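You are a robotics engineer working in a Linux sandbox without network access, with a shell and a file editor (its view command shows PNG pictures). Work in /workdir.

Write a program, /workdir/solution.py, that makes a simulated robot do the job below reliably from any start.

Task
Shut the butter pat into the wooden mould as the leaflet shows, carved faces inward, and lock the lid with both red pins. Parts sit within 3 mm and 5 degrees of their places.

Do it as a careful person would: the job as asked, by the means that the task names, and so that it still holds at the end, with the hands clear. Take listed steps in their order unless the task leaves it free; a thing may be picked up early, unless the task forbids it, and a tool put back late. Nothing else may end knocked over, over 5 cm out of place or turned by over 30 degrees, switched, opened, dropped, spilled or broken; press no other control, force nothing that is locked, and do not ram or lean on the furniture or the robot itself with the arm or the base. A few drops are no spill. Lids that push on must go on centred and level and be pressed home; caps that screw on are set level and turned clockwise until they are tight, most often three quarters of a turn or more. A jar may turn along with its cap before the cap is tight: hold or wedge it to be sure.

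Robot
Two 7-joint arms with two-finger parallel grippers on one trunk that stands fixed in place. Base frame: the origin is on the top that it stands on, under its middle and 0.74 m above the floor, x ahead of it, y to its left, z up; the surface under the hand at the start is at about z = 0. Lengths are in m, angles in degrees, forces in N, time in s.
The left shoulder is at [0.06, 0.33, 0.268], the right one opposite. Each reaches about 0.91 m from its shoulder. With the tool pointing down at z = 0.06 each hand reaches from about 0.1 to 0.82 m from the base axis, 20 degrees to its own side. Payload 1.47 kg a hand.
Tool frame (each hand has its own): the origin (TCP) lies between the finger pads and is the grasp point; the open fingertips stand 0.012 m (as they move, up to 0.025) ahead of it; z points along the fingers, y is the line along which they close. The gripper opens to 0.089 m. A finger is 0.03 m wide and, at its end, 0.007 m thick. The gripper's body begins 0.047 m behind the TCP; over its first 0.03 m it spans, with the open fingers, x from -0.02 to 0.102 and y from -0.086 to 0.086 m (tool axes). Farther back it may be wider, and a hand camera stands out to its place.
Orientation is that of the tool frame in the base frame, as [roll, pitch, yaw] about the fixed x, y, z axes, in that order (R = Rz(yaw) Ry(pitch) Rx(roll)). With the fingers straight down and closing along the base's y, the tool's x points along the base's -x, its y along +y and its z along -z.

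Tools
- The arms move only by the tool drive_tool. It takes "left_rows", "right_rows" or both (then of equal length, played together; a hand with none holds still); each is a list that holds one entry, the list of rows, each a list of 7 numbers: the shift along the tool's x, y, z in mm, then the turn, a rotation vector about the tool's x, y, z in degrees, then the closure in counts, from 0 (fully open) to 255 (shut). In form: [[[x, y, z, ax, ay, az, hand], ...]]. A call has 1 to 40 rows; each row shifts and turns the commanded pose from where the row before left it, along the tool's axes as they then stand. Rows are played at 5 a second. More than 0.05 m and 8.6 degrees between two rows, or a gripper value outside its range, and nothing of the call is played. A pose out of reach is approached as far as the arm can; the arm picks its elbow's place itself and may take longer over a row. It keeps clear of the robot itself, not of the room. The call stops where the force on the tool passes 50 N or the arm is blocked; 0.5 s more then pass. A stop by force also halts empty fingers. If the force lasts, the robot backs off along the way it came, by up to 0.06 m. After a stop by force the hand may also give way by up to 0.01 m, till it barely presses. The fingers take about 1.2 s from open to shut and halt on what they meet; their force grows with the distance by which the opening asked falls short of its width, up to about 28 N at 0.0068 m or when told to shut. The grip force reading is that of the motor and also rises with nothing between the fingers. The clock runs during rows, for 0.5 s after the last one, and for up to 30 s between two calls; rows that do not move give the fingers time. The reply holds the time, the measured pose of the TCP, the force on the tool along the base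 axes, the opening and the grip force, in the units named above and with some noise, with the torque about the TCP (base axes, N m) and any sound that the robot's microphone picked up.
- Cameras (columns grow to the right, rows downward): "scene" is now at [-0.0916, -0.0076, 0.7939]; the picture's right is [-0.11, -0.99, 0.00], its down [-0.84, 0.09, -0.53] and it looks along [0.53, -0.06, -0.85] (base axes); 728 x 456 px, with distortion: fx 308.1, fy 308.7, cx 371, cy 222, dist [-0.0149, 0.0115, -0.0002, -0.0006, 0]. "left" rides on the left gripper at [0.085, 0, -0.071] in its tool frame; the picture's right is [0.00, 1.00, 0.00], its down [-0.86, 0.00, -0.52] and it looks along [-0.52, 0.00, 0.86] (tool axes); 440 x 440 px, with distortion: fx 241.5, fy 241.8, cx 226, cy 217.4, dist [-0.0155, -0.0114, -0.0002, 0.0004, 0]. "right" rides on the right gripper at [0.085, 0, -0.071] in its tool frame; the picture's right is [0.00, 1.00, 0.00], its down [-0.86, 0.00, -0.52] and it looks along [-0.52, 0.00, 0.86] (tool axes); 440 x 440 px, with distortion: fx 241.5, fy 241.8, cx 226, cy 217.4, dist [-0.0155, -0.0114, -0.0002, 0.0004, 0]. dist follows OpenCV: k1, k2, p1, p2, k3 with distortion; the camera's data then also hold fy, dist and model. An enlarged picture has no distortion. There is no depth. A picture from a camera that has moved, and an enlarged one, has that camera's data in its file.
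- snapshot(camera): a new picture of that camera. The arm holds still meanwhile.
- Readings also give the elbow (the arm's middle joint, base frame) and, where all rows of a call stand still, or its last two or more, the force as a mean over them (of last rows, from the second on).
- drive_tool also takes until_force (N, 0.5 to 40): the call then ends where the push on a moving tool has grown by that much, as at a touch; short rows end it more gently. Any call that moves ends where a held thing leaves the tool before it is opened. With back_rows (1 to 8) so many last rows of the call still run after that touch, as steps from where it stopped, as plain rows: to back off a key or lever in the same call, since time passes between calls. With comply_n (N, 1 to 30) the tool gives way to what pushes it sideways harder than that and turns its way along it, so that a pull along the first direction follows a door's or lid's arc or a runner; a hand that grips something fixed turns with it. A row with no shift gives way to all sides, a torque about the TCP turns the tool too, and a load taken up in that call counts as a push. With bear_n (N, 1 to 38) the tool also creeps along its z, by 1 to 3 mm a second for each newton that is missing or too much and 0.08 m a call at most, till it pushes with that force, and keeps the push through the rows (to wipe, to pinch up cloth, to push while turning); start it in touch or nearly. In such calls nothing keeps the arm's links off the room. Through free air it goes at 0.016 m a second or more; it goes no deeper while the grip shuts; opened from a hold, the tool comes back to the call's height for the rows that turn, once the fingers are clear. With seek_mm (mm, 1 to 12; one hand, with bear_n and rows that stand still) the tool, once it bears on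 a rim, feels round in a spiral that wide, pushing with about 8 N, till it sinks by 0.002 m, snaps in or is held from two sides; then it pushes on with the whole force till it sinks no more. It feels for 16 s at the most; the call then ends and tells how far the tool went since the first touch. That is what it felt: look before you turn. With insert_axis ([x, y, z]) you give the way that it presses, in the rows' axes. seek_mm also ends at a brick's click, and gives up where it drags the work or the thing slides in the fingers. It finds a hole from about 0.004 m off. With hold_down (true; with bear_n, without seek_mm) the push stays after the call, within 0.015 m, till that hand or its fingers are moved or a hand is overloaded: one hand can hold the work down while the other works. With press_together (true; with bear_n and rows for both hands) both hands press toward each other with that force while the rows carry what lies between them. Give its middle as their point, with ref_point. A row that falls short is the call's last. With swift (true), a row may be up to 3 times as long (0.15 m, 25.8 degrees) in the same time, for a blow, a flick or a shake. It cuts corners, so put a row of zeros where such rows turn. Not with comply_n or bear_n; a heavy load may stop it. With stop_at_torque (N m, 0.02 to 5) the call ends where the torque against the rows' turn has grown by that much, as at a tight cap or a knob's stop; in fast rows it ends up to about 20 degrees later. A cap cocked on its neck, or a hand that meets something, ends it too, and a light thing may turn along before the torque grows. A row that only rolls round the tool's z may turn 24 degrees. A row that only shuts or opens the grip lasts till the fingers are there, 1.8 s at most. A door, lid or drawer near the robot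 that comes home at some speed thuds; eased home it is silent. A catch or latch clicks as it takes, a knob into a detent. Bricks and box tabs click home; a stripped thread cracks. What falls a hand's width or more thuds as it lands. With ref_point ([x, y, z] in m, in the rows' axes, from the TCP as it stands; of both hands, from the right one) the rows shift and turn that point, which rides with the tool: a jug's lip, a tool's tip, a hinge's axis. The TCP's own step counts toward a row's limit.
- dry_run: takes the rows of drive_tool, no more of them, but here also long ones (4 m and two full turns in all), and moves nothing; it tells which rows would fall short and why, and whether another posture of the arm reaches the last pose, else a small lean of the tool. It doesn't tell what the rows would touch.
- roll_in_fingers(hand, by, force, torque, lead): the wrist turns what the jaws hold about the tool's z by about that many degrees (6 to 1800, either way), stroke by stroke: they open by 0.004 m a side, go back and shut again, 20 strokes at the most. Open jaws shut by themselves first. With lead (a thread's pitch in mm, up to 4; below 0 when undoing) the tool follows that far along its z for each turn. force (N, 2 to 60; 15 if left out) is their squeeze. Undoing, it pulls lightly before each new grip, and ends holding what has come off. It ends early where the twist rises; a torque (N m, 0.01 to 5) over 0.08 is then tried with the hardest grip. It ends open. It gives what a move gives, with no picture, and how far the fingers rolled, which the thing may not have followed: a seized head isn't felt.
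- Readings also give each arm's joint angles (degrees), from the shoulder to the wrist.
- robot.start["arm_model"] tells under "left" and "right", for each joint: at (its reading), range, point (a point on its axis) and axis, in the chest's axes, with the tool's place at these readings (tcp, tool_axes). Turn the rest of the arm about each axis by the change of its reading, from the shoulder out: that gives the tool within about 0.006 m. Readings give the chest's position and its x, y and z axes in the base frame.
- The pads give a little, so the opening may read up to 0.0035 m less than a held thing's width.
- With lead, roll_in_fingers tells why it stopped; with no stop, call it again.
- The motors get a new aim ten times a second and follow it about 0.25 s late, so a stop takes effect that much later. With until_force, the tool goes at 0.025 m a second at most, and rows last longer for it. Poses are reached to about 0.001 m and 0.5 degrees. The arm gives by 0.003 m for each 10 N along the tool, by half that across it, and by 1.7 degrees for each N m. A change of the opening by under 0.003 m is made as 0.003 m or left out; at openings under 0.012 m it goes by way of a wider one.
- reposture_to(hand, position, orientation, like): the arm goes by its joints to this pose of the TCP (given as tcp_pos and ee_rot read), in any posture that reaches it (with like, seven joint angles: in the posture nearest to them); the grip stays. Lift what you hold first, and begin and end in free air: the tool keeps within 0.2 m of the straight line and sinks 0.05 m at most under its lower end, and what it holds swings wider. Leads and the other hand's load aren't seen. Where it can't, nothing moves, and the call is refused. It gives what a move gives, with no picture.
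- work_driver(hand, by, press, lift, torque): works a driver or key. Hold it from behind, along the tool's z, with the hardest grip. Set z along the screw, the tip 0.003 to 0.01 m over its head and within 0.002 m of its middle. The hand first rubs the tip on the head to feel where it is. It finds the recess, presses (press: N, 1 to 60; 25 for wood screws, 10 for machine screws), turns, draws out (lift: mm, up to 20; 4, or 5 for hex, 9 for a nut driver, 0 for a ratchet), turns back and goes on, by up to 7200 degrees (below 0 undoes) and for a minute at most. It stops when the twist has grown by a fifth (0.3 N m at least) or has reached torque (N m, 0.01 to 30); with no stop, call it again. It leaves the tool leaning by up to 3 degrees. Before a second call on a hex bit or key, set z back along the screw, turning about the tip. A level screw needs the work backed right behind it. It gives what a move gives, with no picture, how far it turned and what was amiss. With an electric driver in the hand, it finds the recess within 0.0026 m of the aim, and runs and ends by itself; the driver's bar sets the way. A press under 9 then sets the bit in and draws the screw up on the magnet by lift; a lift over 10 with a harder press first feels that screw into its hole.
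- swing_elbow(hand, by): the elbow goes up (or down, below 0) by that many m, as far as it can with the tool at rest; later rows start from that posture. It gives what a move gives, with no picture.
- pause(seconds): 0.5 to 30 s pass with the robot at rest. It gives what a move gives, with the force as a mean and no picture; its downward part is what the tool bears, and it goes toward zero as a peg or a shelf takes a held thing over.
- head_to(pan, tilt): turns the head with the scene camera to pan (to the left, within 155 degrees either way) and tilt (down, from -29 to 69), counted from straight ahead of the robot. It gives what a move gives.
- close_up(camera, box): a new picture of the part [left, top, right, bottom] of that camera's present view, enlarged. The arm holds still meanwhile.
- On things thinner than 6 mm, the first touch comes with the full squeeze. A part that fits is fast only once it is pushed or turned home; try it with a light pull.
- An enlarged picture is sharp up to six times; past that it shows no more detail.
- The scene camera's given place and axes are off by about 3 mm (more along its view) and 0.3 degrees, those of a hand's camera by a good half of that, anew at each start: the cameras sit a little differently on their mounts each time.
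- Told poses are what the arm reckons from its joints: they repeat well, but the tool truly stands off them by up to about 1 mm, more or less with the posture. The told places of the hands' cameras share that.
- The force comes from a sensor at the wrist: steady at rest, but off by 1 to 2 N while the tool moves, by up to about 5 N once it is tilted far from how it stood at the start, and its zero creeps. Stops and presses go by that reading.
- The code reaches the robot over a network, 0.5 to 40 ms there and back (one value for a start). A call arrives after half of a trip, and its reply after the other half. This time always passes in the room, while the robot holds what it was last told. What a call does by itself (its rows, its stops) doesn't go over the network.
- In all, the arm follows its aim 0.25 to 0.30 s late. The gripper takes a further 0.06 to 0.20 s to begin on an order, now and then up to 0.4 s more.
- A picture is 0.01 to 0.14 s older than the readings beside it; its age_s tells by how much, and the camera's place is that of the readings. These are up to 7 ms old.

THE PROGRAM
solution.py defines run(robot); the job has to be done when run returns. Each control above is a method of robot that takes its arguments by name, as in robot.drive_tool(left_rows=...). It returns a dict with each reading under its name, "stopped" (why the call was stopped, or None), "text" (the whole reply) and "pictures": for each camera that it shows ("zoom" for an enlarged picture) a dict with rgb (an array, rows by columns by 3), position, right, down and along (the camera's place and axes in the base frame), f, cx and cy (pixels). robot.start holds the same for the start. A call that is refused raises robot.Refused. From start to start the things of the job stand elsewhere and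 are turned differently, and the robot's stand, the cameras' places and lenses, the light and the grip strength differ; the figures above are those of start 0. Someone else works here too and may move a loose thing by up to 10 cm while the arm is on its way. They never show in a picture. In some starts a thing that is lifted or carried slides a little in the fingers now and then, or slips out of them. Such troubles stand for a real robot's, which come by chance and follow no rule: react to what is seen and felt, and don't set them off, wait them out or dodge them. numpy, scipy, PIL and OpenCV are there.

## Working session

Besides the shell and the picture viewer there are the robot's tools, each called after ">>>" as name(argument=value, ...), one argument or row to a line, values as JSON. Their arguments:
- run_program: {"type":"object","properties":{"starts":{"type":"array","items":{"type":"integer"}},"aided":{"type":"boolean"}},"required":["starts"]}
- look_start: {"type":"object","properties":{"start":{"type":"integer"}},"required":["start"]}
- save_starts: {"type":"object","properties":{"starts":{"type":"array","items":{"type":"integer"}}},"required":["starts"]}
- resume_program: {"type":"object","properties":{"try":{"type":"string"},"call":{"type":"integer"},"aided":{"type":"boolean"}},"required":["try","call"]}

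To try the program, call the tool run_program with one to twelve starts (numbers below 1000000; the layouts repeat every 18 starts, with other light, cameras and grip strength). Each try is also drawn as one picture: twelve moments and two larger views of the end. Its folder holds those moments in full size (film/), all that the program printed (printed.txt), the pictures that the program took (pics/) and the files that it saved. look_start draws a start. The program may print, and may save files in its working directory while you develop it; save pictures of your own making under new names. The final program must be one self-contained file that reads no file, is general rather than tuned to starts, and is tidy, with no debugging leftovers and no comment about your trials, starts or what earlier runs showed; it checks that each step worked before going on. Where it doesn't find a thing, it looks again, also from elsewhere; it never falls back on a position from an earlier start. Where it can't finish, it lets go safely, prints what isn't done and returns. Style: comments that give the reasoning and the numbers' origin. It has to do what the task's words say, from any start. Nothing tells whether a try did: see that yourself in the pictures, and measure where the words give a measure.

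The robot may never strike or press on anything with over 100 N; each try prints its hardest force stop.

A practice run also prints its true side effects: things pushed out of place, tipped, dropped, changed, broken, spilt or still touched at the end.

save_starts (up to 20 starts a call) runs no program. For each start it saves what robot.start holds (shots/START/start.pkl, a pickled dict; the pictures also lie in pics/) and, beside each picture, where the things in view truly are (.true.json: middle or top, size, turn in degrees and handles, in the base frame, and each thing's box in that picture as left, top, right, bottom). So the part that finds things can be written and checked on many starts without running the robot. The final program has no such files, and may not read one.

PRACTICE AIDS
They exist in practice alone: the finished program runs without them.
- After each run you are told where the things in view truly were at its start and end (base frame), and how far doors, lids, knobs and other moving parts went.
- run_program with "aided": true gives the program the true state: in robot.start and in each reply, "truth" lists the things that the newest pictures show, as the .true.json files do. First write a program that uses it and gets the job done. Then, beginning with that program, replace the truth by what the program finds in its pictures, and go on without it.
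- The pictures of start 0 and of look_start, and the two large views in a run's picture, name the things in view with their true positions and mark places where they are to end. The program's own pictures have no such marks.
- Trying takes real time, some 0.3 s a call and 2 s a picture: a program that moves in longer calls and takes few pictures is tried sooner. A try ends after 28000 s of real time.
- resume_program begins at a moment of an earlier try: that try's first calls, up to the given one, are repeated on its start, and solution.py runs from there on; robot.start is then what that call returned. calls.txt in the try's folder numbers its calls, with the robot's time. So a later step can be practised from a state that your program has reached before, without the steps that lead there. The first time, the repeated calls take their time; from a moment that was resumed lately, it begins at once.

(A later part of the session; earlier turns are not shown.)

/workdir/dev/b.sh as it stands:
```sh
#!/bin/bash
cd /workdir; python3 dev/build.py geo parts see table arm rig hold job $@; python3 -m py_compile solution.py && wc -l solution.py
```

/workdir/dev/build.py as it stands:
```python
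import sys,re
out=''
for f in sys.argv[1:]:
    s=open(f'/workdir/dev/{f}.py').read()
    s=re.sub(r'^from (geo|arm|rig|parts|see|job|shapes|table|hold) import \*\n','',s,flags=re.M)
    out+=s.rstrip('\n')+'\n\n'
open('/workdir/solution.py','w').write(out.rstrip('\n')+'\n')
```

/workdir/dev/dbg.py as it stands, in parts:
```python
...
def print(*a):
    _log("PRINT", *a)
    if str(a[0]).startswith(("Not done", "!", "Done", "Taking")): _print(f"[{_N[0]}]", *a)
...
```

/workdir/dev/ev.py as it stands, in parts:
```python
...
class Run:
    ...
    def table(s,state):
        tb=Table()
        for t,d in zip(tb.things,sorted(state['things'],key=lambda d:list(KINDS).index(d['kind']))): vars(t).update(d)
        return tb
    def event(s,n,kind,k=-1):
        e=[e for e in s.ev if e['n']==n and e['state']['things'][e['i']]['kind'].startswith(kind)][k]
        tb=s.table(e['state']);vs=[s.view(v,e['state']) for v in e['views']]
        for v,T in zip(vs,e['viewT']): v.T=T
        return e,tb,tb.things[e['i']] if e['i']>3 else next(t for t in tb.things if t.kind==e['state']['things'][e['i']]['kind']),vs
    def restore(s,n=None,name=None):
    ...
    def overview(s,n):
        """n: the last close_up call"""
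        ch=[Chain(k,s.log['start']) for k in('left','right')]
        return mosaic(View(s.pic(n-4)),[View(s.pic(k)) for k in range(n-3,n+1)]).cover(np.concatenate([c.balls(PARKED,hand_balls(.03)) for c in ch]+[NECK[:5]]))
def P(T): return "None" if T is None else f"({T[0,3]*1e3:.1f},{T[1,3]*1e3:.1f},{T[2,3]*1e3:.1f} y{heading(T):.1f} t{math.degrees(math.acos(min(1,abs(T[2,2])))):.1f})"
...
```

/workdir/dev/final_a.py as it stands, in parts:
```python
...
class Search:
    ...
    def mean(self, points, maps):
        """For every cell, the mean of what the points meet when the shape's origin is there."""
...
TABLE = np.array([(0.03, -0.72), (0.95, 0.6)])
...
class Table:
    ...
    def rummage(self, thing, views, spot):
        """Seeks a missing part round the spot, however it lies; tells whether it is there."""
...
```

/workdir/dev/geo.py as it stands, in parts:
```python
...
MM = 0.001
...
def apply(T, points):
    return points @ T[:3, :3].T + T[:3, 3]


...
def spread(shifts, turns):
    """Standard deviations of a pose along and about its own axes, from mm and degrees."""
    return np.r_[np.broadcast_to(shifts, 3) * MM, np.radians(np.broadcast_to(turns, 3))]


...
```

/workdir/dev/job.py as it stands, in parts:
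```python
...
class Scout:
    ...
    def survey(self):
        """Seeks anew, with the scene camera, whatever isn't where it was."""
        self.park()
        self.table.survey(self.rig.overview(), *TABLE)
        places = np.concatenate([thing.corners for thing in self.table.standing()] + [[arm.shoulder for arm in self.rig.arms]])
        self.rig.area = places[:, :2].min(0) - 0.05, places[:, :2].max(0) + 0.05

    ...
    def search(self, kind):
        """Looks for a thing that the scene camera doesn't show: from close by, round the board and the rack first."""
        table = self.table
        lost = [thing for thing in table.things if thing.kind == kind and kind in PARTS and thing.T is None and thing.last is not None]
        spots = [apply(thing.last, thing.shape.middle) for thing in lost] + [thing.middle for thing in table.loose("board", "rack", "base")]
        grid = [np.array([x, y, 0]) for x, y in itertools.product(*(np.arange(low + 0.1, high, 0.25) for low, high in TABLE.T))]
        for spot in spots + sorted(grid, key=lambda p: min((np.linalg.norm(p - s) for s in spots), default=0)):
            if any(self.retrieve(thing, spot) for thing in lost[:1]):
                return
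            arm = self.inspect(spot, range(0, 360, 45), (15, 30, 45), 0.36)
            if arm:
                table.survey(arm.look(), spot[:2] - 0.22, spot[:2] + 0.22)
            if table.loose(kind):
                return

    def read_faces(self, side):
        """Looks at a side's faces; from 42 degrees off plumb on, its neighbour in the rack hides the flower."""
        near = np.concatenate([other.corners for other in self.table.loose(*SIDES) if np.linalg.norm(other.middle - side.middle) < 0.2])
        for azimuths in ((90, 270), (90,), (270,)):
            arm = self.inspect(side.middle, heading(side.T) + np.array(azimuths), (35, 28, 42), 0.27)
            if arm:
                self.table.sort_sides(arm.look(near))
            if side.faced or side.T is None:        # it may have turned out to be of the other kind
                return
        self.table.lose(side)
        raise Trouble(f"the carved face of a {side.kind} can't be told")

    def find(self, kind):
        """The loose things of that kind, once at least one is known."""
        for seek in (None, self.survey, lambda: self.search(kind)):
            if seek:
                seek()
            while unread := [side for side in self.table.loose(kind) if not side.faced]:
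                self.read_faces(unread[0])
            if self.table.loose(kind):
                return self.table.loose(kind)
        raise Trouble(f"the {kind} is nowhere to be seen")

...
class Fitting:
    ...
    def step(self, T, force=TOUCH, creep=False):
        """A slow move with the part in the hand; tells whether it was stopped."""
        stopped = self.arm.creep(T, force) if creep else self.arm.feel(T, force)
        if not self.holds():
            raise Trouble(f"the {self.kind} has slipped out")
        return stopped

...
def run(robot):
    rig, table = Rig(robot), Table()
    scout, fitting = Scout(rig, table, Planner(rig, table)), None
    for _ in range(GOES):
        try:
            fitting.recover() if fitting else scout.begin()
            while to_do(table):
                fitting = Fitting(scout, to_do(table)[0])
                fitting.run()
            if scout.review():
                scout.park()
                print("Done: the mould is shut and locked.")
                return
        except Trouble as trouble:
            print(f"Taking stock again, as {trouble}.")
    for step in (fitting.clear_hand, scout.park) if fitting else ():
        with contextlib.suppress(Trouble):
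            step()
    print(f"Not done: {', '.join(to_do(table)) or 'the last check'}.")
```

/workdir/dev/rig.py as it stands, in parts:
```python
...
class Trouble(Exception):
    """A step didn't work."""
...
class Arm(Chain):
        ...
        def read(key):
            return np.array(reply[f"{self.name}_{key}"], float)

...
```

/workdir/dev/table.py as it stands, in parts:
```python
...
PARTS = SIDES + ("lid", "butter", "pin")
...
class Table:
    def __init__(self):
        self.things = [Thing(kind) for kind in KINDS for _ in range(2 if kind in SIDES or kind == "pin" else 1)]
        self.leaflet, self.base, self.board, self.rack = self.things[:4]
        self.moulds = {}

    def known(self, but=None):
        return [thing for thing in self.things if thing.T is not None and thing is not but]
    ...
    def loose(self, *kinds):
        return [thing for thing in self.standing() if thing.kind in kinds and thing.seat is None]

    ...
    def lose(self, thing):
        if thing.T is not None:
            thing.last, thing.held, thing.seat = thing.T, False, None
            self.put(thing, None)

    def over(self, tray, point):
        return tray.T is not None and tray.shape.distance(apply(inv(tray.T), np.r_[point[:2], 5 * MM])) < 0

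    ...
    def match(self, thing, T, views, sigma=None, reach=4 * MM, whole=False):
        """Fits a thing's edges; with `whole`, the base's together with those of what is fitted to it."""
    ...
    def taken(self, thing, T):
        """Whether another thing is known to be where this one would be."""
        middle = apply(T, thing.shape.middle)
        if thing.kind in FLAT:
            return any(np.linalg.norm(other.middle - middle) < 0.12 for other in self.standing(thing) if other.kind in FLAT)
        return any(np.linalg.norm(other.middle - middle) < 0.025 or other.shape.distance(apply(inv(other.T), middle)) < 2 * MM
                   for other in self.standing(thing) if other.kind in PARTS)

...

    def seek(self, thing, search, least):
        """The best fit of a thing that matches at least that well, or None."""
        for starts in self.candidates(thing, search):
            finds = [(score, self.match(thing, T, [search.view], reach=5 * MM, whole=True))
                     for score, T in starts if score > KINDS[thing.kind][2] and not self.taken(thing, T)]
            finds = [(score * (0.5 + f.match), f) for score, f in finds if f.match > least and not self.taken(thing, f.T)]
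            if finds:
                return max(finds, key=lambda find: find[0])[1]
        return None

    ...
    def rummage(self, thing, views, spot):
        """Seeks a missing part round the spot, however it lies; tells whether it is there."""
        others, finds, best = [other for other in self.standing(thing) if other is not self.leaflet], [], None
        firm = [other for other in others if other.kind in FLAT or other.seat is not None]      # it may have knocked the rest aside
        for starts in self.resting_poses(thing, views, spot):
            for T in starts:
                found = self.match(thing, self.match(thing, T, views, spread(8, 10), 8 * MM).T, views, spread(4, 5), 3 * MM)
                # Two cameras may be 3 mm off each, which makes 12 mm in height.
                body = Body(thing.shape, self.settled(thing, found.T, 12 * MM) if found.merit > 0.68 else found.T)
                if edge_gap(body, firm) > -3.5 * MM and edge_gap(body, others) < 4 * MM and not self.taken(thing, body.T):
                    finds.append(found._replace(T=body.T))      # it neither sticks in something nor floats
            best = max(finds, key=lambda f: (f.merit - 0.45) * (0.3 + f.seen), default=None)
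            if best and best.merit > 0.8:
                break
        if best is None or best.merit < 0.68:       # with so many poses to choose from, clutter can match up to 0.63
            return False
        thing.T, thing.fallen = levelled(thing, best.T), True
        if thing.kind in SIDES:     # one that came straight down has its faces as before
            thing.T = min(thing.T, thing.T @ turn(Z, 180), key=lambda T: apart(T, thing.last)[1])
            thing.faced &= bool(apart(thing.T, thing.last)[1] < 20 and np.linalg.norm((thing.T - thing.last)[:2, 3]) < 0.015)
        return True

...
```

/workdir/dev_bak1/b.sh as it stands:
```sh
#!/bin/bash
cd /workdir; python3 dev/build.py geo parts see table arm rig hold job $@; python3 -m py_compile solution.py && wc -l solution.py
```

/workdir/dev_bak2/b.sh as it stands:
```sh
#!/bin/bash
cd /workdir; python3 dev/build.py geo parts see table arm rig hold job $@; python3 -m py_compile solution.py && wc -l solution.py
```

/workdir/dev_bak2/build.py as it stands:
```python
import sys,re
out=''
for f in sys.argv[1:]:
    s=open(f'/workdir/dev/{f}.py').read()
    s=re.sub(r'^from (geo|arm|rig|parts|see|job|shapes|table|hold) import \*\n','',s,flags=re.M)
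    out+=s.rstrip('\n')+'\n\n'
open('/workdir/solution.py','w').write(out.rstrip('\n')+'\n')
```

```bash
cd /workdir && python3 - <<'E'
def sub(f,old,new):
    s=open(f).read();assert s.count(old)==1,(f,old,s.count(old));open(f,'w').write(s.replace(old,new))
T='dev/table.py';J='dev/job.py'
sub(T,'''                # Two cameras may be 3 mm off each, which makes 12 mm in height.
''','''                if found.merit > 0.5:       # views that disagree by a millimetre or two spoil each other's match
                    alone = np.mean([self.match(thing, found.T, [view], spread(1, 0.5), 3 * MM).merit for view in views])
                    found = found._replace(merit=max(found.merit, alone - 0.05))
                # Two cameras may be 3 mm off each, which makes 12 mm in height.
''')
sub(T,'''        self.moulds = {}
''','''        self.moulds = {}
        self.losses = []        # (kind, place) for each time that a thing went missing
''')
sub(T,'''        if thing.T is not None:
            thing.last, thing.held''','''        if thing.T is not None:
            self.losses.append((thing.kind, thing.middle))
            thing.last, thing.held''')
sub(T,'''    def seek(self, thing, search, least):''','''    def doubtful(self, thing, T):
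        """From afar the mould's edges can pass for a part, and so can whatever is where one has twice gone missing."""
        middle = apply(T, thing.shape.middle)
        losses = sum(kind == thing.kind and np.linalg.norm(place - middle) < 0.015 for kind, place in self.losses)
        return thing.kind in PARTS and (losses > 1 or self.over(self.base, middle))

    def seek(self, thing, search, least):''')
sub(T,'''            finds = [(score * (0.5 + f.match), f) for score, f in finds if f.match > least and not self.taken(thing, f.T)]
''','''            finds = [(score * (0.5 + f.match), f) for score, f in finds
                     if f.match > least and not self.taken(thing, f.T) and not self.doubtful(thing, f.T)]
''')
sub(J,'''        self.table.lose(side)
        raise Trouble(f"the carved face of a {side.kind} can't be told")
''','''        self.table.lose(side)
''')
sub(J,'''        """Looks at a side's faces; from 42 degrees off plumb on, its neighbour in the rack hides the flower."""''',
'''        """Looks at a side's faces; one whose carved face can't be told counts as missing.
        From 42 degrees off plumb on, its neighbour in the rack hides the flower."""''')
sub(J,'''        raise Trouble(f"the {kind} is nowhere to be seen")''','''        self.table.losses.clear()       # next time no place is left out
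        raise Trouble(f"the {kind} is nowhere to be seen")''')
sub(J,'''        spots = [apply(thing.last, thing.shape.middle) for thing in lost] + [thing.middle for thing in table.loose("board", "rack", "base")]
''','''        spots = []
        for spot in [place for what, place in table.losses[::-1] if what == kind] + [thing.middle for thing in table.loose("board", "rack", "base")]:
            spots += [spot] * all(np.linalg.norm(spot - other) > 0.05 for other in spots)
''')
sub(J,'''from close by, round the board and the rack first."""''','''from close by, first where it went missing."""''')
sub(J,'''        except Trouble as trouble:
            print(f"Taking stock again, as {trouble}.")
''','''        except Trouble as trouble:
            print(f"Taking stock again, as {trouble}.")
        except Exception as error:      # whatever it was, a part mustn't be left in the hand
            print(f"Taking stock again after an error: {error!r}.")
''')
sub(J,'''        with contextlib.suppress(Trouble):
            step()''','''        with contextlib.suppress(Exception):
            step()''')
E
sed -n '/def search/,/def read_faces/p' dev/job.py; ls runs/024_start121 runs/024_start121/film; cat runs/024_start121/printed.txt
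```

```text
    def search(self, kind):
        """Looks for a thing that the scene camera doesn't show: from close by, first where it went missing."""
        table = self.table
        lost = [thing for thing in table.things if thing.kind == kind and kind in PARTS and thing.T is None and thing.last is not None]
        spots = []
        for spot in [place for what, place in table.losses[::-1] if what == kind] + [thing.middle for thing in table.loose("board", "rack", "base")]:
            spots += [spot] * all(np.linalg.norm(spot - other) > 0.05 for other in spots)
        grid = [np.array([x, y, 0]) for x, y in itertools.product(*(np.arange(low + 0.1, high, 0.25) for low, high in TABLE.T))]
        for spot in spots + sorted(grid, key=lambda p: min((np.linalg.norm(p - s) for s in spots), default=0)):
            if any(self.retrieve(thing, spot) for thing in lost[:1]):
                return
            arm = self.inspect(spot, range(0, 360, 45), (15, 30, 45), 0.36)
            if arm:
                table.survey(arm.look(), spot[:2] - 0.22, spot[:2] + 0.22)
            if table.loose(kind):
                return

    def read_faces(self, side):
runs/024_start121:
calls.txt
film
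film.png
pics
printed.txt
solution.py

runs/024_start121/film:
00_0s.png
01_33s.png
02_68s.png
03_93s.png
04_119s.png
05_169s.png
06_212s.png
07_298s.png
08_369s.png
09_464s.png
10_612s.png
11_660s.png
Taking stock again, as the pin sits 3 mm and 0 degrees off its place.
Done: the mould is shut and locked.
```

```bash
cd /workdir && grep -a "== \|PRINT\|low side (" runs/025_start112/log.txt | awk -F'[][ ]' '$2>=413 && $2<=470' | cut -c1-140 | head -40
cat > dev/r2.py <<'E'
from ev import *
R=Run('025_start112')
e,tb,th,views=R.event(421,'low',0)
t0=time.time();spot=np.r_[apply(th.last,th.shape.middle)[:2],.03]
print(tb.rummage(th,views,spot),P(th.T),th.faced,time.time()-t0)
k=[k for k in R.log['states'] if k[1]=='survey' and k[0]>=421][0];print(k)
n=[k2[0] for k2 in R.log['states'] if k2[0]>k[0]][0];print(n)
rig,tb,sc,f=R.restore(*k)
tb.survey(R.overview(n),*TABLE)
for t in tb.things: print(t.kind,P(t.T),t.faced,t.seat is not None)
E
cd dev; python3 r2.py
```

```text
[413 744s] == retrieve  low side
[413 744s] == look_twice   0.15
[421 761s] == survey 
[430 798s]       low side (465.7,-178.4,0.6 y128.8 t0.4) unfaced 
[430 798s]       low side (451.0,-117.1,18.3 y-140.8 t0.5)  fitted
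[430 798s] == review 
[430 798s] == look_twice   0.13
[438 817s] == run low side
[438 817s] == lodged low side
[438 817s] == read_faces  low side
[446 829s] PRINT Taking stock again, as the carved face of a low side can't be told.
[446 829s] == recover low side
[446 829s] == clear_hand low side
[446 829s] == survey 
[455 838s]       low side (466.4,-178.3,0.0 y128.9 t0.0) unfaced 
[455 838s]       low side (452.3,-116.1,21.0 y-141.0 t0.5)  fitted
[455 838s] == review 
[455 838s] == look_twice   0.13
[463 854s] == run low side
[463 854s] == lodged low side
[463 854s] == read_faces  low side
True (419.0,69.0,5.9 y-91.6 t89.6) True 5.120280504226685
(421, 'survey')
430
leaflet (831.2,276.1,0.2 y-5.4 t0.1) True False
base (475.9,-148.1,-0.6 y129.0 t0.1) True False
board (748.1,-25.0,0.6 y0.1 t0.3) True False
rack (163.1,-29.9,-1.1 y-5.1 t0.0) True False
tall side (507.6,-122.6,9.7 y129.0 t0.1) True True
tall side (444.1,-172.1,9.6 y-51.1 t0.3) True True
low side None True False
low side (451.0,-117.1,18.3 y-140.8 t0.5) True True
lid (723.4,72.3,14.2 y172.4 t0.4) True False
butter (745.5,-206.9,1.6 y0.0 t3.6) True False
pin (833.1,-89.8,28.1 y90.1 t0.3) True False
pin (768.1,-89.9,27.8 y90.1 t0.3) True False
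```

```bash
cd /workdir && dev/b.sh && cp solution.py dev/final_b.py && python3 -m pyflakes solution.py 2>/dev/null | head; awk 'length>150' solution.py | wc -l; head -30 solution.py
```

```text
2368 solution.py
1
"""Shuts the butter pat into the wooden mould and locks the lid with the two red pins.

The leaflet's order: the two tall sides go into the base's grooves and the two low sides are lapped
across them, all with the carved flower inward; then the butter, the lid, and a pin through each post.

Things are found by laying the edges of simple models onto the pictures: roughly with the scene camera,
then closely with the hand that is to take the part. The mould's joints have only 0.6 mm of play, less
than the arms and cameras are off. So one hand carries a part while the other watches, and part and base
are measured in the same pictures, where those errors cancel. Near anything the hand moves slowly and
stops at a touch. Each part is measured again once it is let go. After a mishap the hand is emptied,
the table is looked over anew, and the job goes on with what is still to do.

Poses are 4 x 4 matrices in the base frame, in metres; angles are in degrees, those of joints in radians.
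"""
import collections
import contextlib
import functools
import itertools
import math

import cv2
import numpy as np
from scipy.spatial import ConvexHull, cKDTree
from scipy.spatial.transform import Rotation as Rot

MM = 0.001
X, Y, Z = np.eye(3)


# ---------------------------------------------------------------------------------------------
```

>>> run_program(
  starts=[122,123,124,125,126,127,128,129,130,131,132,133],
)

```text
start 122: the program ran to its end; ended at 866 s after 647 calls; force stops 0; side effects: none; picture: runs/026_start122/film.png
truly, at the start (base frame, m): butter mould base middle [0.414, -0.116, 0.058], turned 120.0 degrees; tall carved side middle [0.183, 0.061, 0.044], turned -4.0 degrees; low carved side middle [0.179, 0.001, 0.04], turned -4.0 degrees; tall carved side middle [0.175, -0.058, 0.044], turned -4.0 degrees; low carved side middle [0.171, -0.118, 0.04], turned -4.0 degrees; butter pat middle [0.716, -0.273, 0.023], turned 78.0 degrees; mould lid middle [0.659, 0.018, 0.035], turned -1.0 degrees; locking pin middle [0.76, -0.09, 0.027], turned 0.0 degrees; locking pin middle [0.825, -0.09, 0.027], turned 0.0 degrees; butter mould leaflet middle [0.77, 0.226, 0.133], turned -2.0 degrees; slotted rack middle [0.177, -0.028, 0.011], turned -4.0 degrees; butter board middle [0.74, -0.025, 0.013], turned 0.0 degrees
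truly, at the end (base frame, m): butter mould base middle [0.414, -0.116, 0.058], turned 120.0 degrees; tall carved side middle [0.38, -0.137, 0.044], turned 120.0 degrees; low carved side middle [0.394, -0.082, 0.048], turned 30.0 degrees; tall carved side middle [0.449, -0.096, 0.044], turned -60.0 degrees; low carved side middle [0.434, -0.151, 0.048], turned -150.0 degrees; mould lid middle [0.414, -0.116, 0.093], turned -60.0 degrees; locking pin middle [0.375, -0.048, 0.095], turned -61.0 degrees; locking pin middle [0.453, -0.184, 0.095], turned -61.0 degrees; thermos pump button middle [0.48, 0.71, 0.304], slid to -0.0 (shut 0.0, open 0.026); pump thermos lid middle [0.48, 0.709, 0.275], turned to 0.0 degrees (shut 0.0, open 100.0); pump thermos middle [0.48, 0.709, 0.135], turned 0.0 degrees; dinner plate middle [0.22, 0.63, 0.021], turned -90.0 degrees
truly, parts that move: pump thermos lid turns from 0 (shut) to 100 (open) degrees: 0 at the start, 0 to 0 on the way, 0 at the end; thermos pump button slides from 0 (shut) to 26 (open) mm: -0 at the start, -0 to -0 on the way, -0 at the end
Taking stock again, as the right hand was stopped: stopped in row 4 (right hand): the held thing left the tool; the commanded pose is now the measured one.
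Taking stock again, as the right hand was stopped: stopped in row 8 (right hand): the held thing left the tool; the commanded pose is now the measured one.
Taking stock again, as the pin has slid too far in the fingers.
Done: the mould is shut and locked.

start 123: the program ran to its end; ended at 650 s after 497 calls; force stops 0; side effects: none; picture: runs/026_start123/film.png
truly, at the start (base frame, m): butter mould base middle [0.193, 0.116, 0.058], turned 123.0 degrees; tall carved side middle [0.416, 0.357, 0.044], turned -87.0 degrees; low carved side middle [0.356, 0.354, 0.04], turned -87.0 degrees; tall carved side middle [0.296, 0.351, 0.044], turned -87.0 degrees; low carved side middle [0.236, 0.347, 0.04], turned -87.0 degrees; butter pat middle [0.154, -0.198, 0.023], turned 1.0 degrees; mould lid middle [0.424, -0.242, 0.035], turned -82.0 degrees; locking pin middle [0.26, -0.21, 0.027], turned -90.0 degrees; locking pin middle [0.26, -0.275, 0.027], turned -90.0 degrees; slotted rack middle [0.326, 0.352, 0.011], turned -87.0 degrees; butter board middle [0.325, -0.19, 0.013], turned -90.0 degrees; butter mould leaflet middle [0.609, -0.253, 0.133], turned -92.0 degrees
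truly, at the end (base frame, m): butter mould base middle [0.192, 0.116, 0.058], turned 123.0 degrees; tall carved side middle [0.158, 0.094, 0.044], turned 123.0 degrees; low carved side middle [0.17, 0.149, 0.048], turned 33.0 degrees; tall carved side middle [0.225, 0.137, 0.044], turned -57.0 degrees; low carved side middle [0.213, 0.082, 0.048], turned -147.0 degrees; mould lid middle [0.193, 0.116, 0.093], turned -57.0 degrees; locking pin middle [0.236, 0.051, 0.095], turned -56.0 degrees; locking pin middle [0.15, 0.181, 0.095], turned -57.0 degrees
truly, parts that move: thermos pump button slides from 0 (shut) to 26 (open) mm: -0 at the start, -0 to -0 on the way, -0 at the end; pump thermos lid turns from 0 (shut) to 100 (open) degrees: 0 at the start, 0 to 0 on the way, 0 at the end
Done: the mould is shut and locked.

start 124: the program ran to its end; ended at 2930 s after 1337 calls; force stops 0; side effects: none; picture: runs/026_start124/film.png
truly, at the start (base frame, m): butter mould base middle [0.293, 0.131, 0.058], turned -167.0 degrees; tall carved side middle [0.418, 0.386, 0.044], turned -83.0 degrees; low carved side middle [0.358, 0.378, 0.04], turned -83.0 degrees; tall carved side middle [0.299, 0.37, 0.044], turned -83.0 degrees; low carved side middle [0.239, 0.362, 0.04], turned -83.0 degrees; butter pat middle [0.204, -0.161, 0.033], turned -124.0 degrees; mould lid middle [0.359, -0.299, 0.035], turned -103.0 degrees; locking pin middle [0.242, -0.237, 0.027], turned -98.0 degrees; locking pin middle [0.233, -0.302, 0.027], turned -98.0 degrees; slotted rack middle [0.328, 0.374, 0.011], turned -83.0 degrees; butter board middle [0.309, -0.226, 0.013], turned -98.0 degrees; butter mould leaflet middle [0.63, -0.219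, 0.133], turned -93.0 degrees
truly, at the end (base frame, m): butter mould base middle [0.293, 0.131, 0.058], turned -168.0 degrees; tall carved side middle [0.285, 0.17, 0.044], turned 12.0 degrees; low carved side middle [0.255, 0.123, 0.048], turned 102.0 degrees; tall carved side middle [0.302, 0.092, 0.044], turned -168.0 degrees; low carved side middle [0.332, 0.139, 0.048], turned -78.0 degrees; mould lid middle [0.293, 0.131, 0.093], turned -168.0 degrees; locking pin middle [0.217, 0.114, 0.095], turned -149.0 degrees; locking pin middle [0.519, 0.101, 0.005], turned 0.0 degrees
Taking stock again, as the left hand was stopped: stopped in row 6 (left hand): the held thing left the tool; the commanded pose is now the measured one.
Taking stock again, as the tall side isn't where it should be.
Taking stock again, as the left hand was stopped: stopped in row 12 (left hand): the held thing left the tool; the commanded pose is now the measured one.
Taking stock again, as the left hand was stopped: stopped in row 11 (left hand): the held thing left the tool; the commanded pose is now the measured one.
Taking stock again, as the pin has slid too far in the fingers.
Taking stock again, as the pin isn't where it was seen.
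Taking stock again, as no hand can take the pin.
Taking stock again, as no hand can take the pin.
Taking stock again, as no hand can take the pin.
Taking stock again, as no hand can take the pin.
Taking stock again, as the pin isn't where it was seen.
Taking stock again, as no hand can take the pin.
Taking stock again, as no hand can take the pin.
Taking stock again, as no hand can take the pin.
Taking stock again, as no hand can take the pin.
Taking stock again, as the pin isn't where it was seen.
Taking stock again, as no hand can take the pin.
Taking stock again, as no hand can take the pin.
Taking stock again, as no hand can take the pin.
Taking stock again, as the pin isn't where it was seen.
Not done: pin.

start 125: the program ran to its end; ended at 602 s after 480 calls; force stops 0; side effects: none; picture: runs/026_start125/film.png
truly, at the start (base frame, m): butter mould base middle [0.2, -0.105, 0.058], turned 109.0 degrees; tall carved side middle [0.365, 0.162, 0.044], turned -83.0 degrees; low carved side middle [0.305, 0.155, 0.04], turned -83.0 degrees; tall carved side middle [0.245, 0.148, 0.044], turned -83.0 degrees; low carved side middle [0.186, 0.141, 0.04], turned -83.0 degrees; butter pat middle [0.175, -0.409, 0.033], turned 7.0 degrees; mould lid middle [0.307, -0.343, 0.033], turned 78.0 degrees; locking pin middle [0.197, -0.487, 0.027], turned -95.0 degrees; locking pin middle [0.191, -0.551, 0.027], turned -95.0 degrees; slotted rack middle [0.275, 0.151, 0.011], turned -83.0 degrees
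truly, at the end (base frame, m): butter mould base middle [0.2, -0.105, 0.058], turned 109.0 degrees; tall carved side middle [0.238, -0.092, 0.044], turned -71.0 degrees; low carved side middle [0.187, -0.067, 0.048], turned 19.0 degrees; tall carved side middle [0.162, -0.118, 0.044], turned 109.0 degrees; low carved side middle [0.213, -0.143, 0.048], turned -161.0 degrees; butter pat middle [0.2, -0.104, 0.041], turned 11.0 degrees; mould lid middle [0.201, -0.106, 0.093], turned 109.0 degrees; locking pin middle [0.176, -0.031, 0.095], turned 108.0 degrees; locking pin middle [0.225, -0.179, 0.095], turned 109.0 degrees
truly, parts that move: thermos pump button slides from 0 (shut) to 26 (open) mm: -0 at the start, -0 to -0 on the way, -0 at the end; pump thermos lid turns from 0 (shut) to 100 (open) degrees: 0 at the start, 0 to 0 on the way, 0 at the end
Done: the mould is shut and locked.

start 126: the program ran to its end; ended at 772 s after 573 calls; force stops 0; side effects: none; picture: runs/026_start126/film.png
truly, at the start (base frame, m): butter mould base middle [0.451, -0.088, 0.058], turned 64.0 degrees; tall carved side middle [0.163, 0.06, 0.044], turned 6.0 degrees; low carved side middle [0.169, 0.001, 0.04], turned 6.0 degrees; tall carved side middle [0.175, -0.059, 0.044], turned 6.0 degrees; low carved side middle [0.181, -0.119, 0.04], turned 6.0 degrees; butter pat middle [0.741, -0.209, 0.023], turned 172.0 degrees; mould lid middle [0.704, 0.033, 0.035], turned -161.0 degrees; locking pin middle [0.76, -0.09, 0.027], turned 0.0 degrees; locking pin middle [0.825, -0.09, 0.027], turned 0.0 degrees; slotted rack middle [0.172, -0.029, 0.011], turned 6.0 degrees
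truly, at the end (base frame, m): butter mould base middle [0.453, -0.142, 0.058], turned 64.0 degrees; tall carved side middle [0.489, -0.16, 0.044], turned -116.0 degrees; low carved side middle [0.47, -0.106, 0.048], turned -26.0 degrees; tall carved side middle [0.417, -0.125, 0.044], turned 64.0 degrees; low carved side middle [0.435, -0.178, 0.048], turned 154.0 degrees; mould lid middle [0.453, -0.142, 0.093], turned -116.0 degrees; locking pin middle [0.486, -0.072, 0.095], turned 64.0 degrees; locking pin middle [0.419, -0.212, 0.095], turned 64.0 degrees; thermos pump button middle [0.48, 0.71, 0.304], slid to -0.0 (shut 0.0, open 0.026); pump thermos lid middle [0.48, 0.709, 0.275], turned to 0.0 degrees (shut 0.0, open 100.0); pump thermos middle [0.48, 0.709, 0.135], turned 0.0 degrees; dinner plate middle [0.22, 0.63, 0.021], turned -90.0 degrees
truly, parts that move: pump thermos lid turns from 0 (shut) to 100 (open) degrees: 0 at the start, 0 to 0 on the way, 0 at the end; thermos pump button slides from 0 (shut) to 26 (open) mm: -0 at the start, -0 to -0 on the way, -0 at the end
Taking stock again, as the left hand was stopped: stopped in row 10 (left hand): the held thing left the tool; the commanded pose is now the measured one.
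Taking stock again, as the right hand was stopped: stopped in row 5 (right hand): the held thing left the tool; the commanded pose is now the measured one.
Done: the mould is shut and locked.

start 127: the program ran to its end; ended at 587 s after 496 calls; force stops 0; side effects: none; picture: runs/026_start127/film.png
truly, at the start (base frame, m): butter mould base middle [0.255, 0.103, 0.058], turned 31.0 degrees; tall carved side middle [0.361, 0.339, 0.044], turned -101.0 degrees; low carved side middle [0.302, 0.35, 0.04], turned -101.0 degrees; tall carved side middle [0.243, 0.362, 0.044], turned -101.0 degrees; low carved side middle [0.185, 0.374, 0.04], turned -101.0 degrees; butter pat middle [0.181, -0.175, 0.033], turned 62.0 degrees; mould lid middle [0.322, -0.288, 0.035], turned 81.0 degrees; locking pin middle [0.197, -0.251, 0.027], turned -88.0 degrees; locking pin middle [0.199, -0.316, 0.027], turned -88.0 degrees; slotted rack middle [0.273, 0.356, 0.011], turned -101.0 degrees; butter mould leaflet middle [0.552, -0.258, 0.133], turned -91.0 degrees; butter board middle [0.261, -0.229, 0.013], turned -88.0 degrees
truly, at the end (base frame, m): butter mould base middle [0.255, 0.103, 0.058], turned 31.0 degrees; tall carved side middle [0.275, 0.069, 0.044], turned -149.0 degrees; low carved side middle [0.289, 0.125, 0.048], turned -59.0 degrees; tall carved side middle [0.234, 0.138, 0.044], turned 31.0 degrees; low carved side middle [0.221, 0.082, 0.048], turned 121.0 degrees; mould lid middle [0.255, 0.103, 0.093], turned -148.0 degrees; locking pin middle [0.322, 0.143, 0.095], turned 31.0 degrees; locking pin middle [0.188, 0.062, 0.095], turned 31.0 degrees
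truly, parts that move: thermos pump button slides from 0 (shut) to 26 (open) mm: -0 at the start, -0 to -0 on the way, -0 at the end; pump thermos lid turns from 0 (shut) to 100 (open) degrees: 0 at the start, 0 to 0 on the way, 0 at the end
Done: the mould is shut and locked.

start 128: the program ran to its end; ended at 1168 s after 817 calls; force stops 0; side effects: none; picture: runs/026_start128/film.png
truly, at the start (base frame, m): butter mould base middle [0.245, 0.144, 0.058], turned 6.0 degrees; tall carved side middle [0.411, 0.366, 0.044], turned -102.0 degrees; low carved side middle [0.353, 0.378, 0.04], turned -102.0 degrees; tall carved side middle [0.294, 0.391, 0.044], turned -102.0 degrees; low carved side middle [0.235, 0.403, 0.04], turned -102.0 degrees; butter pat middle [0.188, -0.134, 0.033], turned -70.0 degrees; mould lid middle [0.358, -0.283, 0.035], turned -107.0 degrees; locking pin middle [0.229, -0.192, 0.027], turned -90.0 degrees; locking pin middle [0.229, -0.257, 0.027], turned -90.0 degrees; slotted rack middle [0.323, 0.385, 0.011], turned -102.0 degrees; butter mould leaflet middle [0.572, -0.184, 0.133], turned -91.0 degrees; butter board middle [0.294, -0.171, 0.013], turned -90.0 degrees
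truly, at the end (base frame, m): butter mould base middle [0.245, 0.145, 0.058], turned 6.0 degrees; tall carved side middle [0.249, 0.105, 0.044], turned -175.0 degrees; low carved side middle [0.206, 0.141, 0.048], turned 96.0 degrees; tall carved side middle [0.241, 0.185, 0.044], turned 5.0 degrees; low carved side middle [0.285, 0.148, 0.048], turned -84.0 degrees; mould lid middle [0.245, 0.145, 0.093], turned -174.0 degrees; locking pin middle [0.167, 0.137, 0.095], turned 5.0 degrees; locking pin middle [0.323, 0.151, 0.095], turned 5.0 degrees
Taking stock again, as the right hand was stopped: stopped in row 12 (right hand): the held thing left the tool; the commanded pose is now the measured one.
Taking stock again, as the low side has slipped out.
Taking stock again, as the right hand was stopped: stopped in row 6 (right hand): the held thing left the tool; the commanded pose is now the measured one.
Taking stock again, as the low side has to be laid down in a better way.
Taking stock again, as the left hand was stopped: stopped in row 15 (left hand): the held thing left the tool; the commanded pose is now the measured one.
Taking stock again, as the pin has to be laid down in a better way.
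Done: the mould is shut and locked.

start 129: the program ran to its end; ended at 607 s after 505 calls; force stops 0; side effects: none; picture: runs/026_start129/film.png
truly, at the start (base frame, m): butter mould base middle [0.284, 0.156, 0.058], turned -174.0 degrees; tall carved side middle [0.41, 0.401, 0.044], turned -106.0 degrees; low carved side middle [0.352, 0.418, 0.04], turned -106.0 degrees; tall carved side middle [0.294, 0.435, 0.044], turned -106.0 degrees; low carved side middle [0.237, 0.452, 0.04], turned -106.0 degrees; butter pat middle [0.184, -0.123, 0.03], turned 154.0 degrees; mould lid middle [0.388, -0.282, 0.035], turned 67.0 degrees; locking pin middle [0.238, -0.235, 0.027], turned -105.0 degrees; locking pin middle [0.222, -0.298, 0.027], turned -105.0 degrees; slotted rack middle [0.323, 0.427, 0.011], turned -106.0 degrees; butter mould leaflet middle [0.613, -0.278, 0.133], turned -85.0 degrees; butter board middle [0.306, -0.232, 0.013], turned -105.0 degrees
truly, at the end (base frame, m): butter mould base middle [0.284, 0.157, 0.058], turned -174.0 degrees; tall carved side middle [0.288, 0.118, 0.044], turned -174.0 degrees; low carved side middle [0.245, 0.153, 0.048], turned 96.0 degrees; tall carved side middle [0.28, 0.197, 0.044], turned 6.0 degrees; low carved side middle [0.323, 0.161, 0.048], turned -84.0 degrees; mould lid middle [0.285, 0.157, 0.093], turned 6.0 degrees; locking pin middle [0.361, 0.165, 0.095], turned 6.0 degrees; locking pin middle [0.206, 0.149, 0.095], turned 6.0 degrees
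truly, parts that move: pump thermos lid turns from 0 (shut) to 100 (open) degrees: 0 at the start, 0 to 0 on the way, 0 at the end
Done: the mould is shut and locked.

start 130: the program ran to its end; ended at 642 s after 535 calls; force stops 0; side effects: none; picture: runs/026_start130/film.png
truly, at the start (base frame, m): butter mould base middle [0.476, -0.148, 0.058], turned 129.0 degrees; tall carved side middle [0.173, 0.06, 0.044], turned -5.0 degrees; low carved side middle [0.168, 0.0, 0.04], turned -5.0 degrees; tall carved side middle [0.162, -0.06, 0.044], turned -5.0 degrees; low carved side middle [0.157, -0.12, 0.04], turned -5.0 degrees; butter pat middle [0.739, -0.207, 0.023], turned -39.0 degrees; mould lid middle [0.719, 0.071, 0.035], turned 172.0 degrees; locking pin middle [0.76, -0.09, 0.027], turned 0.0 degrees; locking pin middle [0.825, -0.09, 0.027], turned 0.0 degrees; butter board middle [0.74, -0.025, 0.013], turned 0.0 degrees; butter mould leaflet middle [0.821, 0.272, 0.133], turned -6.0 degrees; slotted rack middle [0.165, -0.03, 0.011], turned -5.0 degrees
truly, at the end (base frame, m): butter mould base middle [0.476, -0.147, 0.058], turned 129.0 degrees; tall carved side middle [0.445, -0.172, 0.044], turned 128.0 degrees; low carved side middle [0.452, -0.116, 0.048], turned 39.0 degrees; tall carved side middle [0.508, -0.122, 0.044], turned -52.0 degrees; low carved side middle [0.502, -0.179, 0.048], turned -141.0 degrees; butter pat middle [0.477, -0.146, 0.041], turned -47.0 degrees; mould lid middle [0.476, -0.147, 0.093], turned 128.0 degrees; locking pin middle [0.526, -0.207, 0.095], turned -52.0 degrees; locking pin middle [0.427, -0.086, 0.095], turned -51.0 degrees; thermos pump button middle [0.48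, 0.71, 0.304], slid to -0.0 (shut 0.0, open 0.026); pump thermos lid middle [0.48, 0.709, 0.275], turned to 0.0 degrees (shut 0.0, open 100.0); pump thermos middle [0.48, 0.709, 0.135], turned 0.0 degrees; dinner plate middle [0.22, 0.63, 0.021], turned -90.0 degrees
truly, parts that move: thermos pump button slides from 0 (shut) to 26 (open) mm: -0 at the start, -0 to -0 on the way, -0 at the end; pump thermos lid turns from 0 (shut) to 100 (open) degrees: 0 at the start, 0 to 0 on the way, 0 at the end
Taking stock again, as the lid has slipped out.
Done: the mould is shut and locked.

start 131: the program ran to its end; ended at 754 s after 578 calls; force stops 0; side effects: none; picture: runs/026_start131/film.png
truly, at the start (base frame, m): butter mould base middle [0.196, 0.143, 0.058], turned -67.0 degrees; tall carved side middle [0.414, 0.416, 0.044], turned -77.0 degrees; low carved side middle [0.356, 0.403, 0.04], turned -77.0 degrees; tall carved side middle [0.297, 0.389, 0.044], turned -77.0 degrees; low carved side middle [0.239, 0.376, 0.04], turned -77.0 degrees; butter pat middle [0.195, -0.111, 0.033], turned -100.0 degrees; mould lid middle [0.36, -0.294, 0.035], turned -88.0 degrees; locking pin middle [0.236, -0.209, 0.027], turned -85.0 degrees; locking pin middle [0.241, -0.274, 0.027], turned -85.0 degrees; butter mould leaflet middle [0.607, -0.15, 0.133], turned -87.0 degrees; slotted rack middle [0.327, 0.396, 0.011], turned -77.0 degrees; butter board middle [0.299, -0.184, 0.013], turned -85.0 degrees
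truly, at the end (base frame, m): butter mould base middle [0.195, 0.142, 0.058], turned -67.0 degrees; tall carved side middle [0.232, 0.158, 0.044], turned -67.0 degrees; low carved side middle [0.21, 0.105, 0.048], turned -157.0 degrees; tall carved side middle [0.158, 0.127, 0.044], turned 113.0 degrees; low carved side middle [0.179, 0.179, 0.048], turned 23.0 degrees; mould lid middle [0.196, 0.143, 0.093], turned -67.0 degrees; locking pin middle [0.166, 0.215, 0.095], turned -67.0 degrees; locking pin middle [0.227, 0.071, 0.095], turned -66.0 degrees
Taking stock again, as the right hand was stopped: stopped in row 6 (right hand): the held thing left the tool; the commanded pose is now the measured one.
Taking stock again, as the right hand was stopped: stopped in row 4 (right hand): the held thing left the tool; the commanded pose is now the measured one.
Done: the mould is shut and locked.

start 132: the program ran to its end; ended at 566 s after 505 calls; force stops 0; side effects: none; picture: runs/026_start132/film.png
truly, at the start (base frame, m): butter mould base middle [0.471, -0.037, 0.058], turned 106.0 degrees; tall carved side middle [0.159, 0.063, 0.044], turned 7.0 degrees; low carved side middle [0.166, 0.004, 0.04], turned 7.0 degrees; tall carved side middle [0.173, -0.056, 0.044], turned 7.0 degrees; low carved side middle [0.18, -0.116, 0.04], turned 7.0 degrees; butter pat middle [0.741, -0.207, 0.029], turned 19.0 degrees; mould lid middle [0.701, 0.043, 0.035], turned -170.0 degrees; locking pin middle [0.783, -0.116, 0.027], turned 5.0 degrees; locking pin middle [0.848, -0.11, 0.027], turned 5.0 degrees; butter mould leaflet middle [0.787, 0.233, 0.133], turned 4.0 degrees; slotted rack middle [0.17, -0.026, 0.011], turned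 7.0 degrees
truly, at the end (base frame, m): butter mould base middle [0.472, -0.037, 0.058], turned 106.0 degrees; tall carved side middle [0.511, -0.026, 0.044], turned -74.0 degrees; low carved side middle [0.461, 0.002, 0.048], turned 15.0 degrees; tall carved side middle [0.434, -0.048, 0.044], turned 106.0 degrees; low carved side middle [0.483, -0.075, 0.048], turned -164.0 degrees; butter pat middle [0.472, -0.038, 0.041], turned -11.0 degrees; mould lid middle [0.472, -0.037, 0.093], turned 106.0 degrees; locking pin middle [0.45, 0.038, 0.095], turned -73.0 degrees; locking pin middle [0.492, -0.113, 0.095], turned -74.0 degrees; thermos pump button middle [0.48, 0.71, 0.304], slid to -0.0 (shut 0.0, open 0.026); pump thermos lid middle [0.48, 0.709, 0.275], turned to 0.0 degrees (shut 0.0, open 100.0); pump thermos middle [0.48, 0.709, 0.135], turned 0.0 degrees; dinner plate middle [0.22, 0.63, 0.021], turned -90.0 degrees
truly, parts that move: pump thermos lid turns from 0 (shut) to 100 (open) degrees: 0 at the start, 0 to 0 on the way, 0 at the end; thermos pump button slides from 0 (shut) to 26 (open) mm: -0 at the start, -0 to -0 on the way, -0 at the end
Done: the mould is shut and locked.

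start 133: the program ran to its end; ended at 545 s after 474 calls; force stops 0; side effects: none; picture: runs/026_start133/film.png
truly, at the start (base frame, m): butter mould base middle [0.332, 0.118, 0.058], turned -17.0 degrees; tall carved side middle [0.415, 0.37, 0.044], turned -90.0 degrees; low carved side middle [0.355, 0.37, 0.04], turned -90.0 degrees; tall carved side middle [0.295, 0.37, 0.044], turned -90.0 degrees; low carved side middle [0.235, 0.37, 0.04], turned -90.0 degrees; butter pat middle [0.181, -0.151, 0.03], turned -125.0 degrees; mould lid middle [0.359, -0.257, 0.035], turned 87.0 degrees; locking pin middle [0.26, -0.21, 0.027], turned -90.0 degrees; locking pin middle [0.26, -0.275, 0.027], turned -90.0 degrees; butter board middle [0.325, -0.19, 0.013], turned -90.0 degrees; slotted rack middle [0.325, 0.37, 0.011], turned -90.0 degrees; butter mould leaflet middle [0.63, -0.26, 0.133], turned -90.0 degrees
truly, at the end (base frame, m): butter mould base middle [0.332, 0.118, 0.058], turned -17.0 degrees; tall carved side middle [0.32, 0.079, 0.044], turned 164.0 degrees; low carved side middle [0.37, 0.107, 0.048], turned -107.0 degrees; tall carved side middle [0.343, 0.156, 0.044], turned -16.0 degrees; low carved side middle [0.293, 0.129, 0.048], turned 73.0 degrees; mould lid middle [0.331, 0.118, 0.093], turned 163.0 degrees; locking pin middle [0.406, 0.095, 0.095], turned -17.0 degrees; locking pin middle [0.257, 0.139, 0.095], turned -17.0 degrees
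Done: the mould is shut and locked.
```

View /workdir/runs/026_start124/film.png

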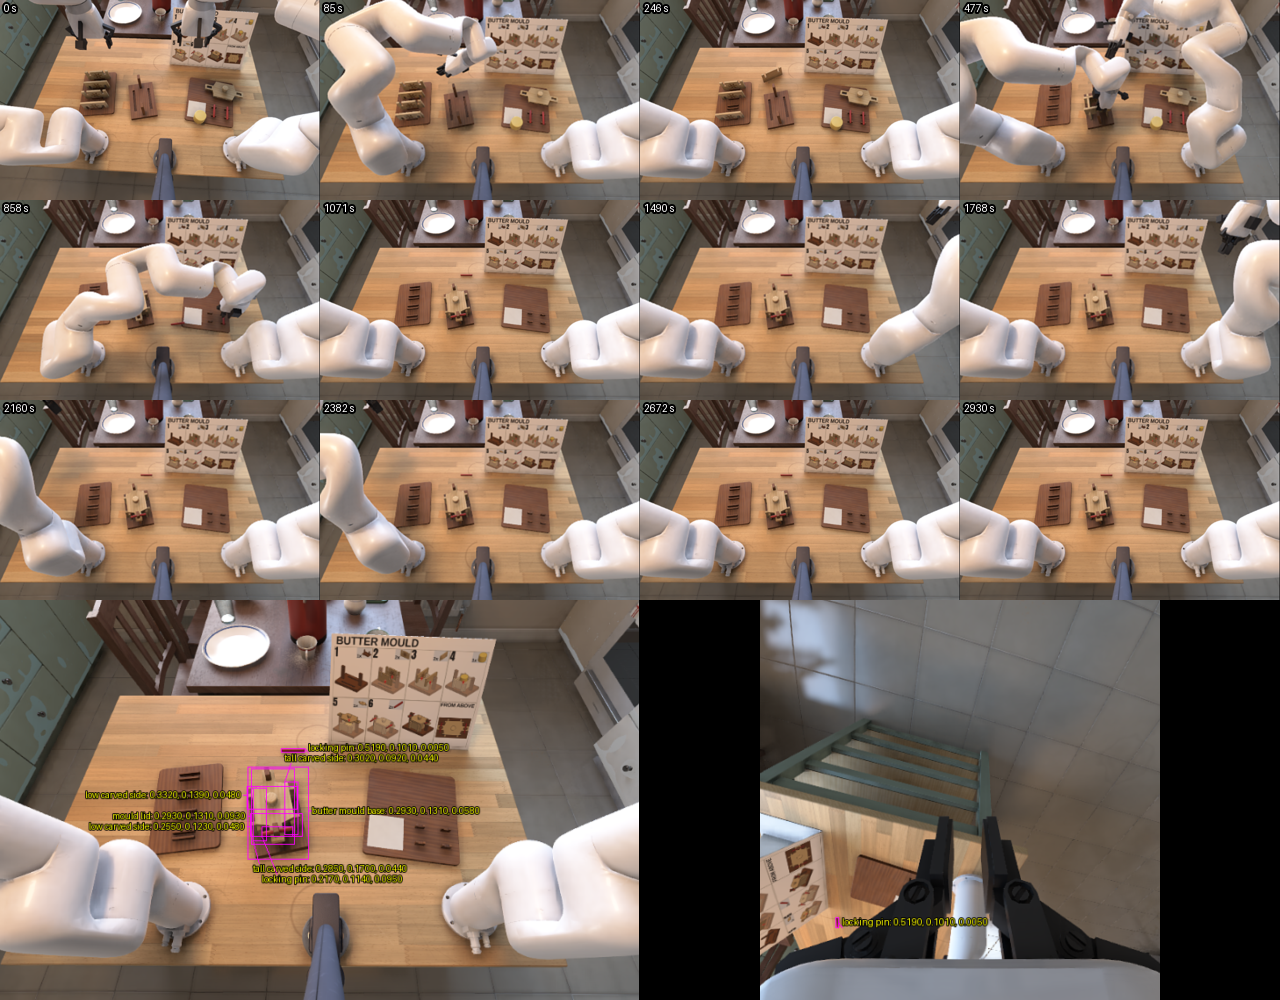

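```bash
cd /workdir; ls runs/026_start124/pics | tail -30 | tr '\n' ' '; tail -5 runs/026_start124/calls.txt; ls runs/026_start124/film
```

```text
948_zoom.json 948_zoom.png 954_scene.json 954_scene.png 955_zoom.json 955_zoom.png 956_zoom.json 956_zoom.png 957_zoom.json 957_zoom.png 958_zoom.json 958_zoom.png 961_zoom.json 961_zoom.png 966_zoom.json 966_zoom.png 971_left.json 971_left.png 972_zoom.json 972_zoom.png 976_zoom.json 976_zoom.png 983_zoom.json 983_zoom.png 990_left.json 990_left.png 991_zoom.json 991_zoom.png 995_zoom.json 995_zoom.png 1333 2910.8 s reposture_to
1334 2910.8 s close_up
1335 2925.8 s reposture_to
1336 2928.0 s reposture_to
1337 2929.6 s reposture_to
00_0s.png
01_85s.png
02_246s.png
03_477s.png
04_858s.png
05_1071s.png
06_1490s.png
07_1768s.png
08_2160s.png
09_2382s.png
10_2672s.png
11_2930s.png
```

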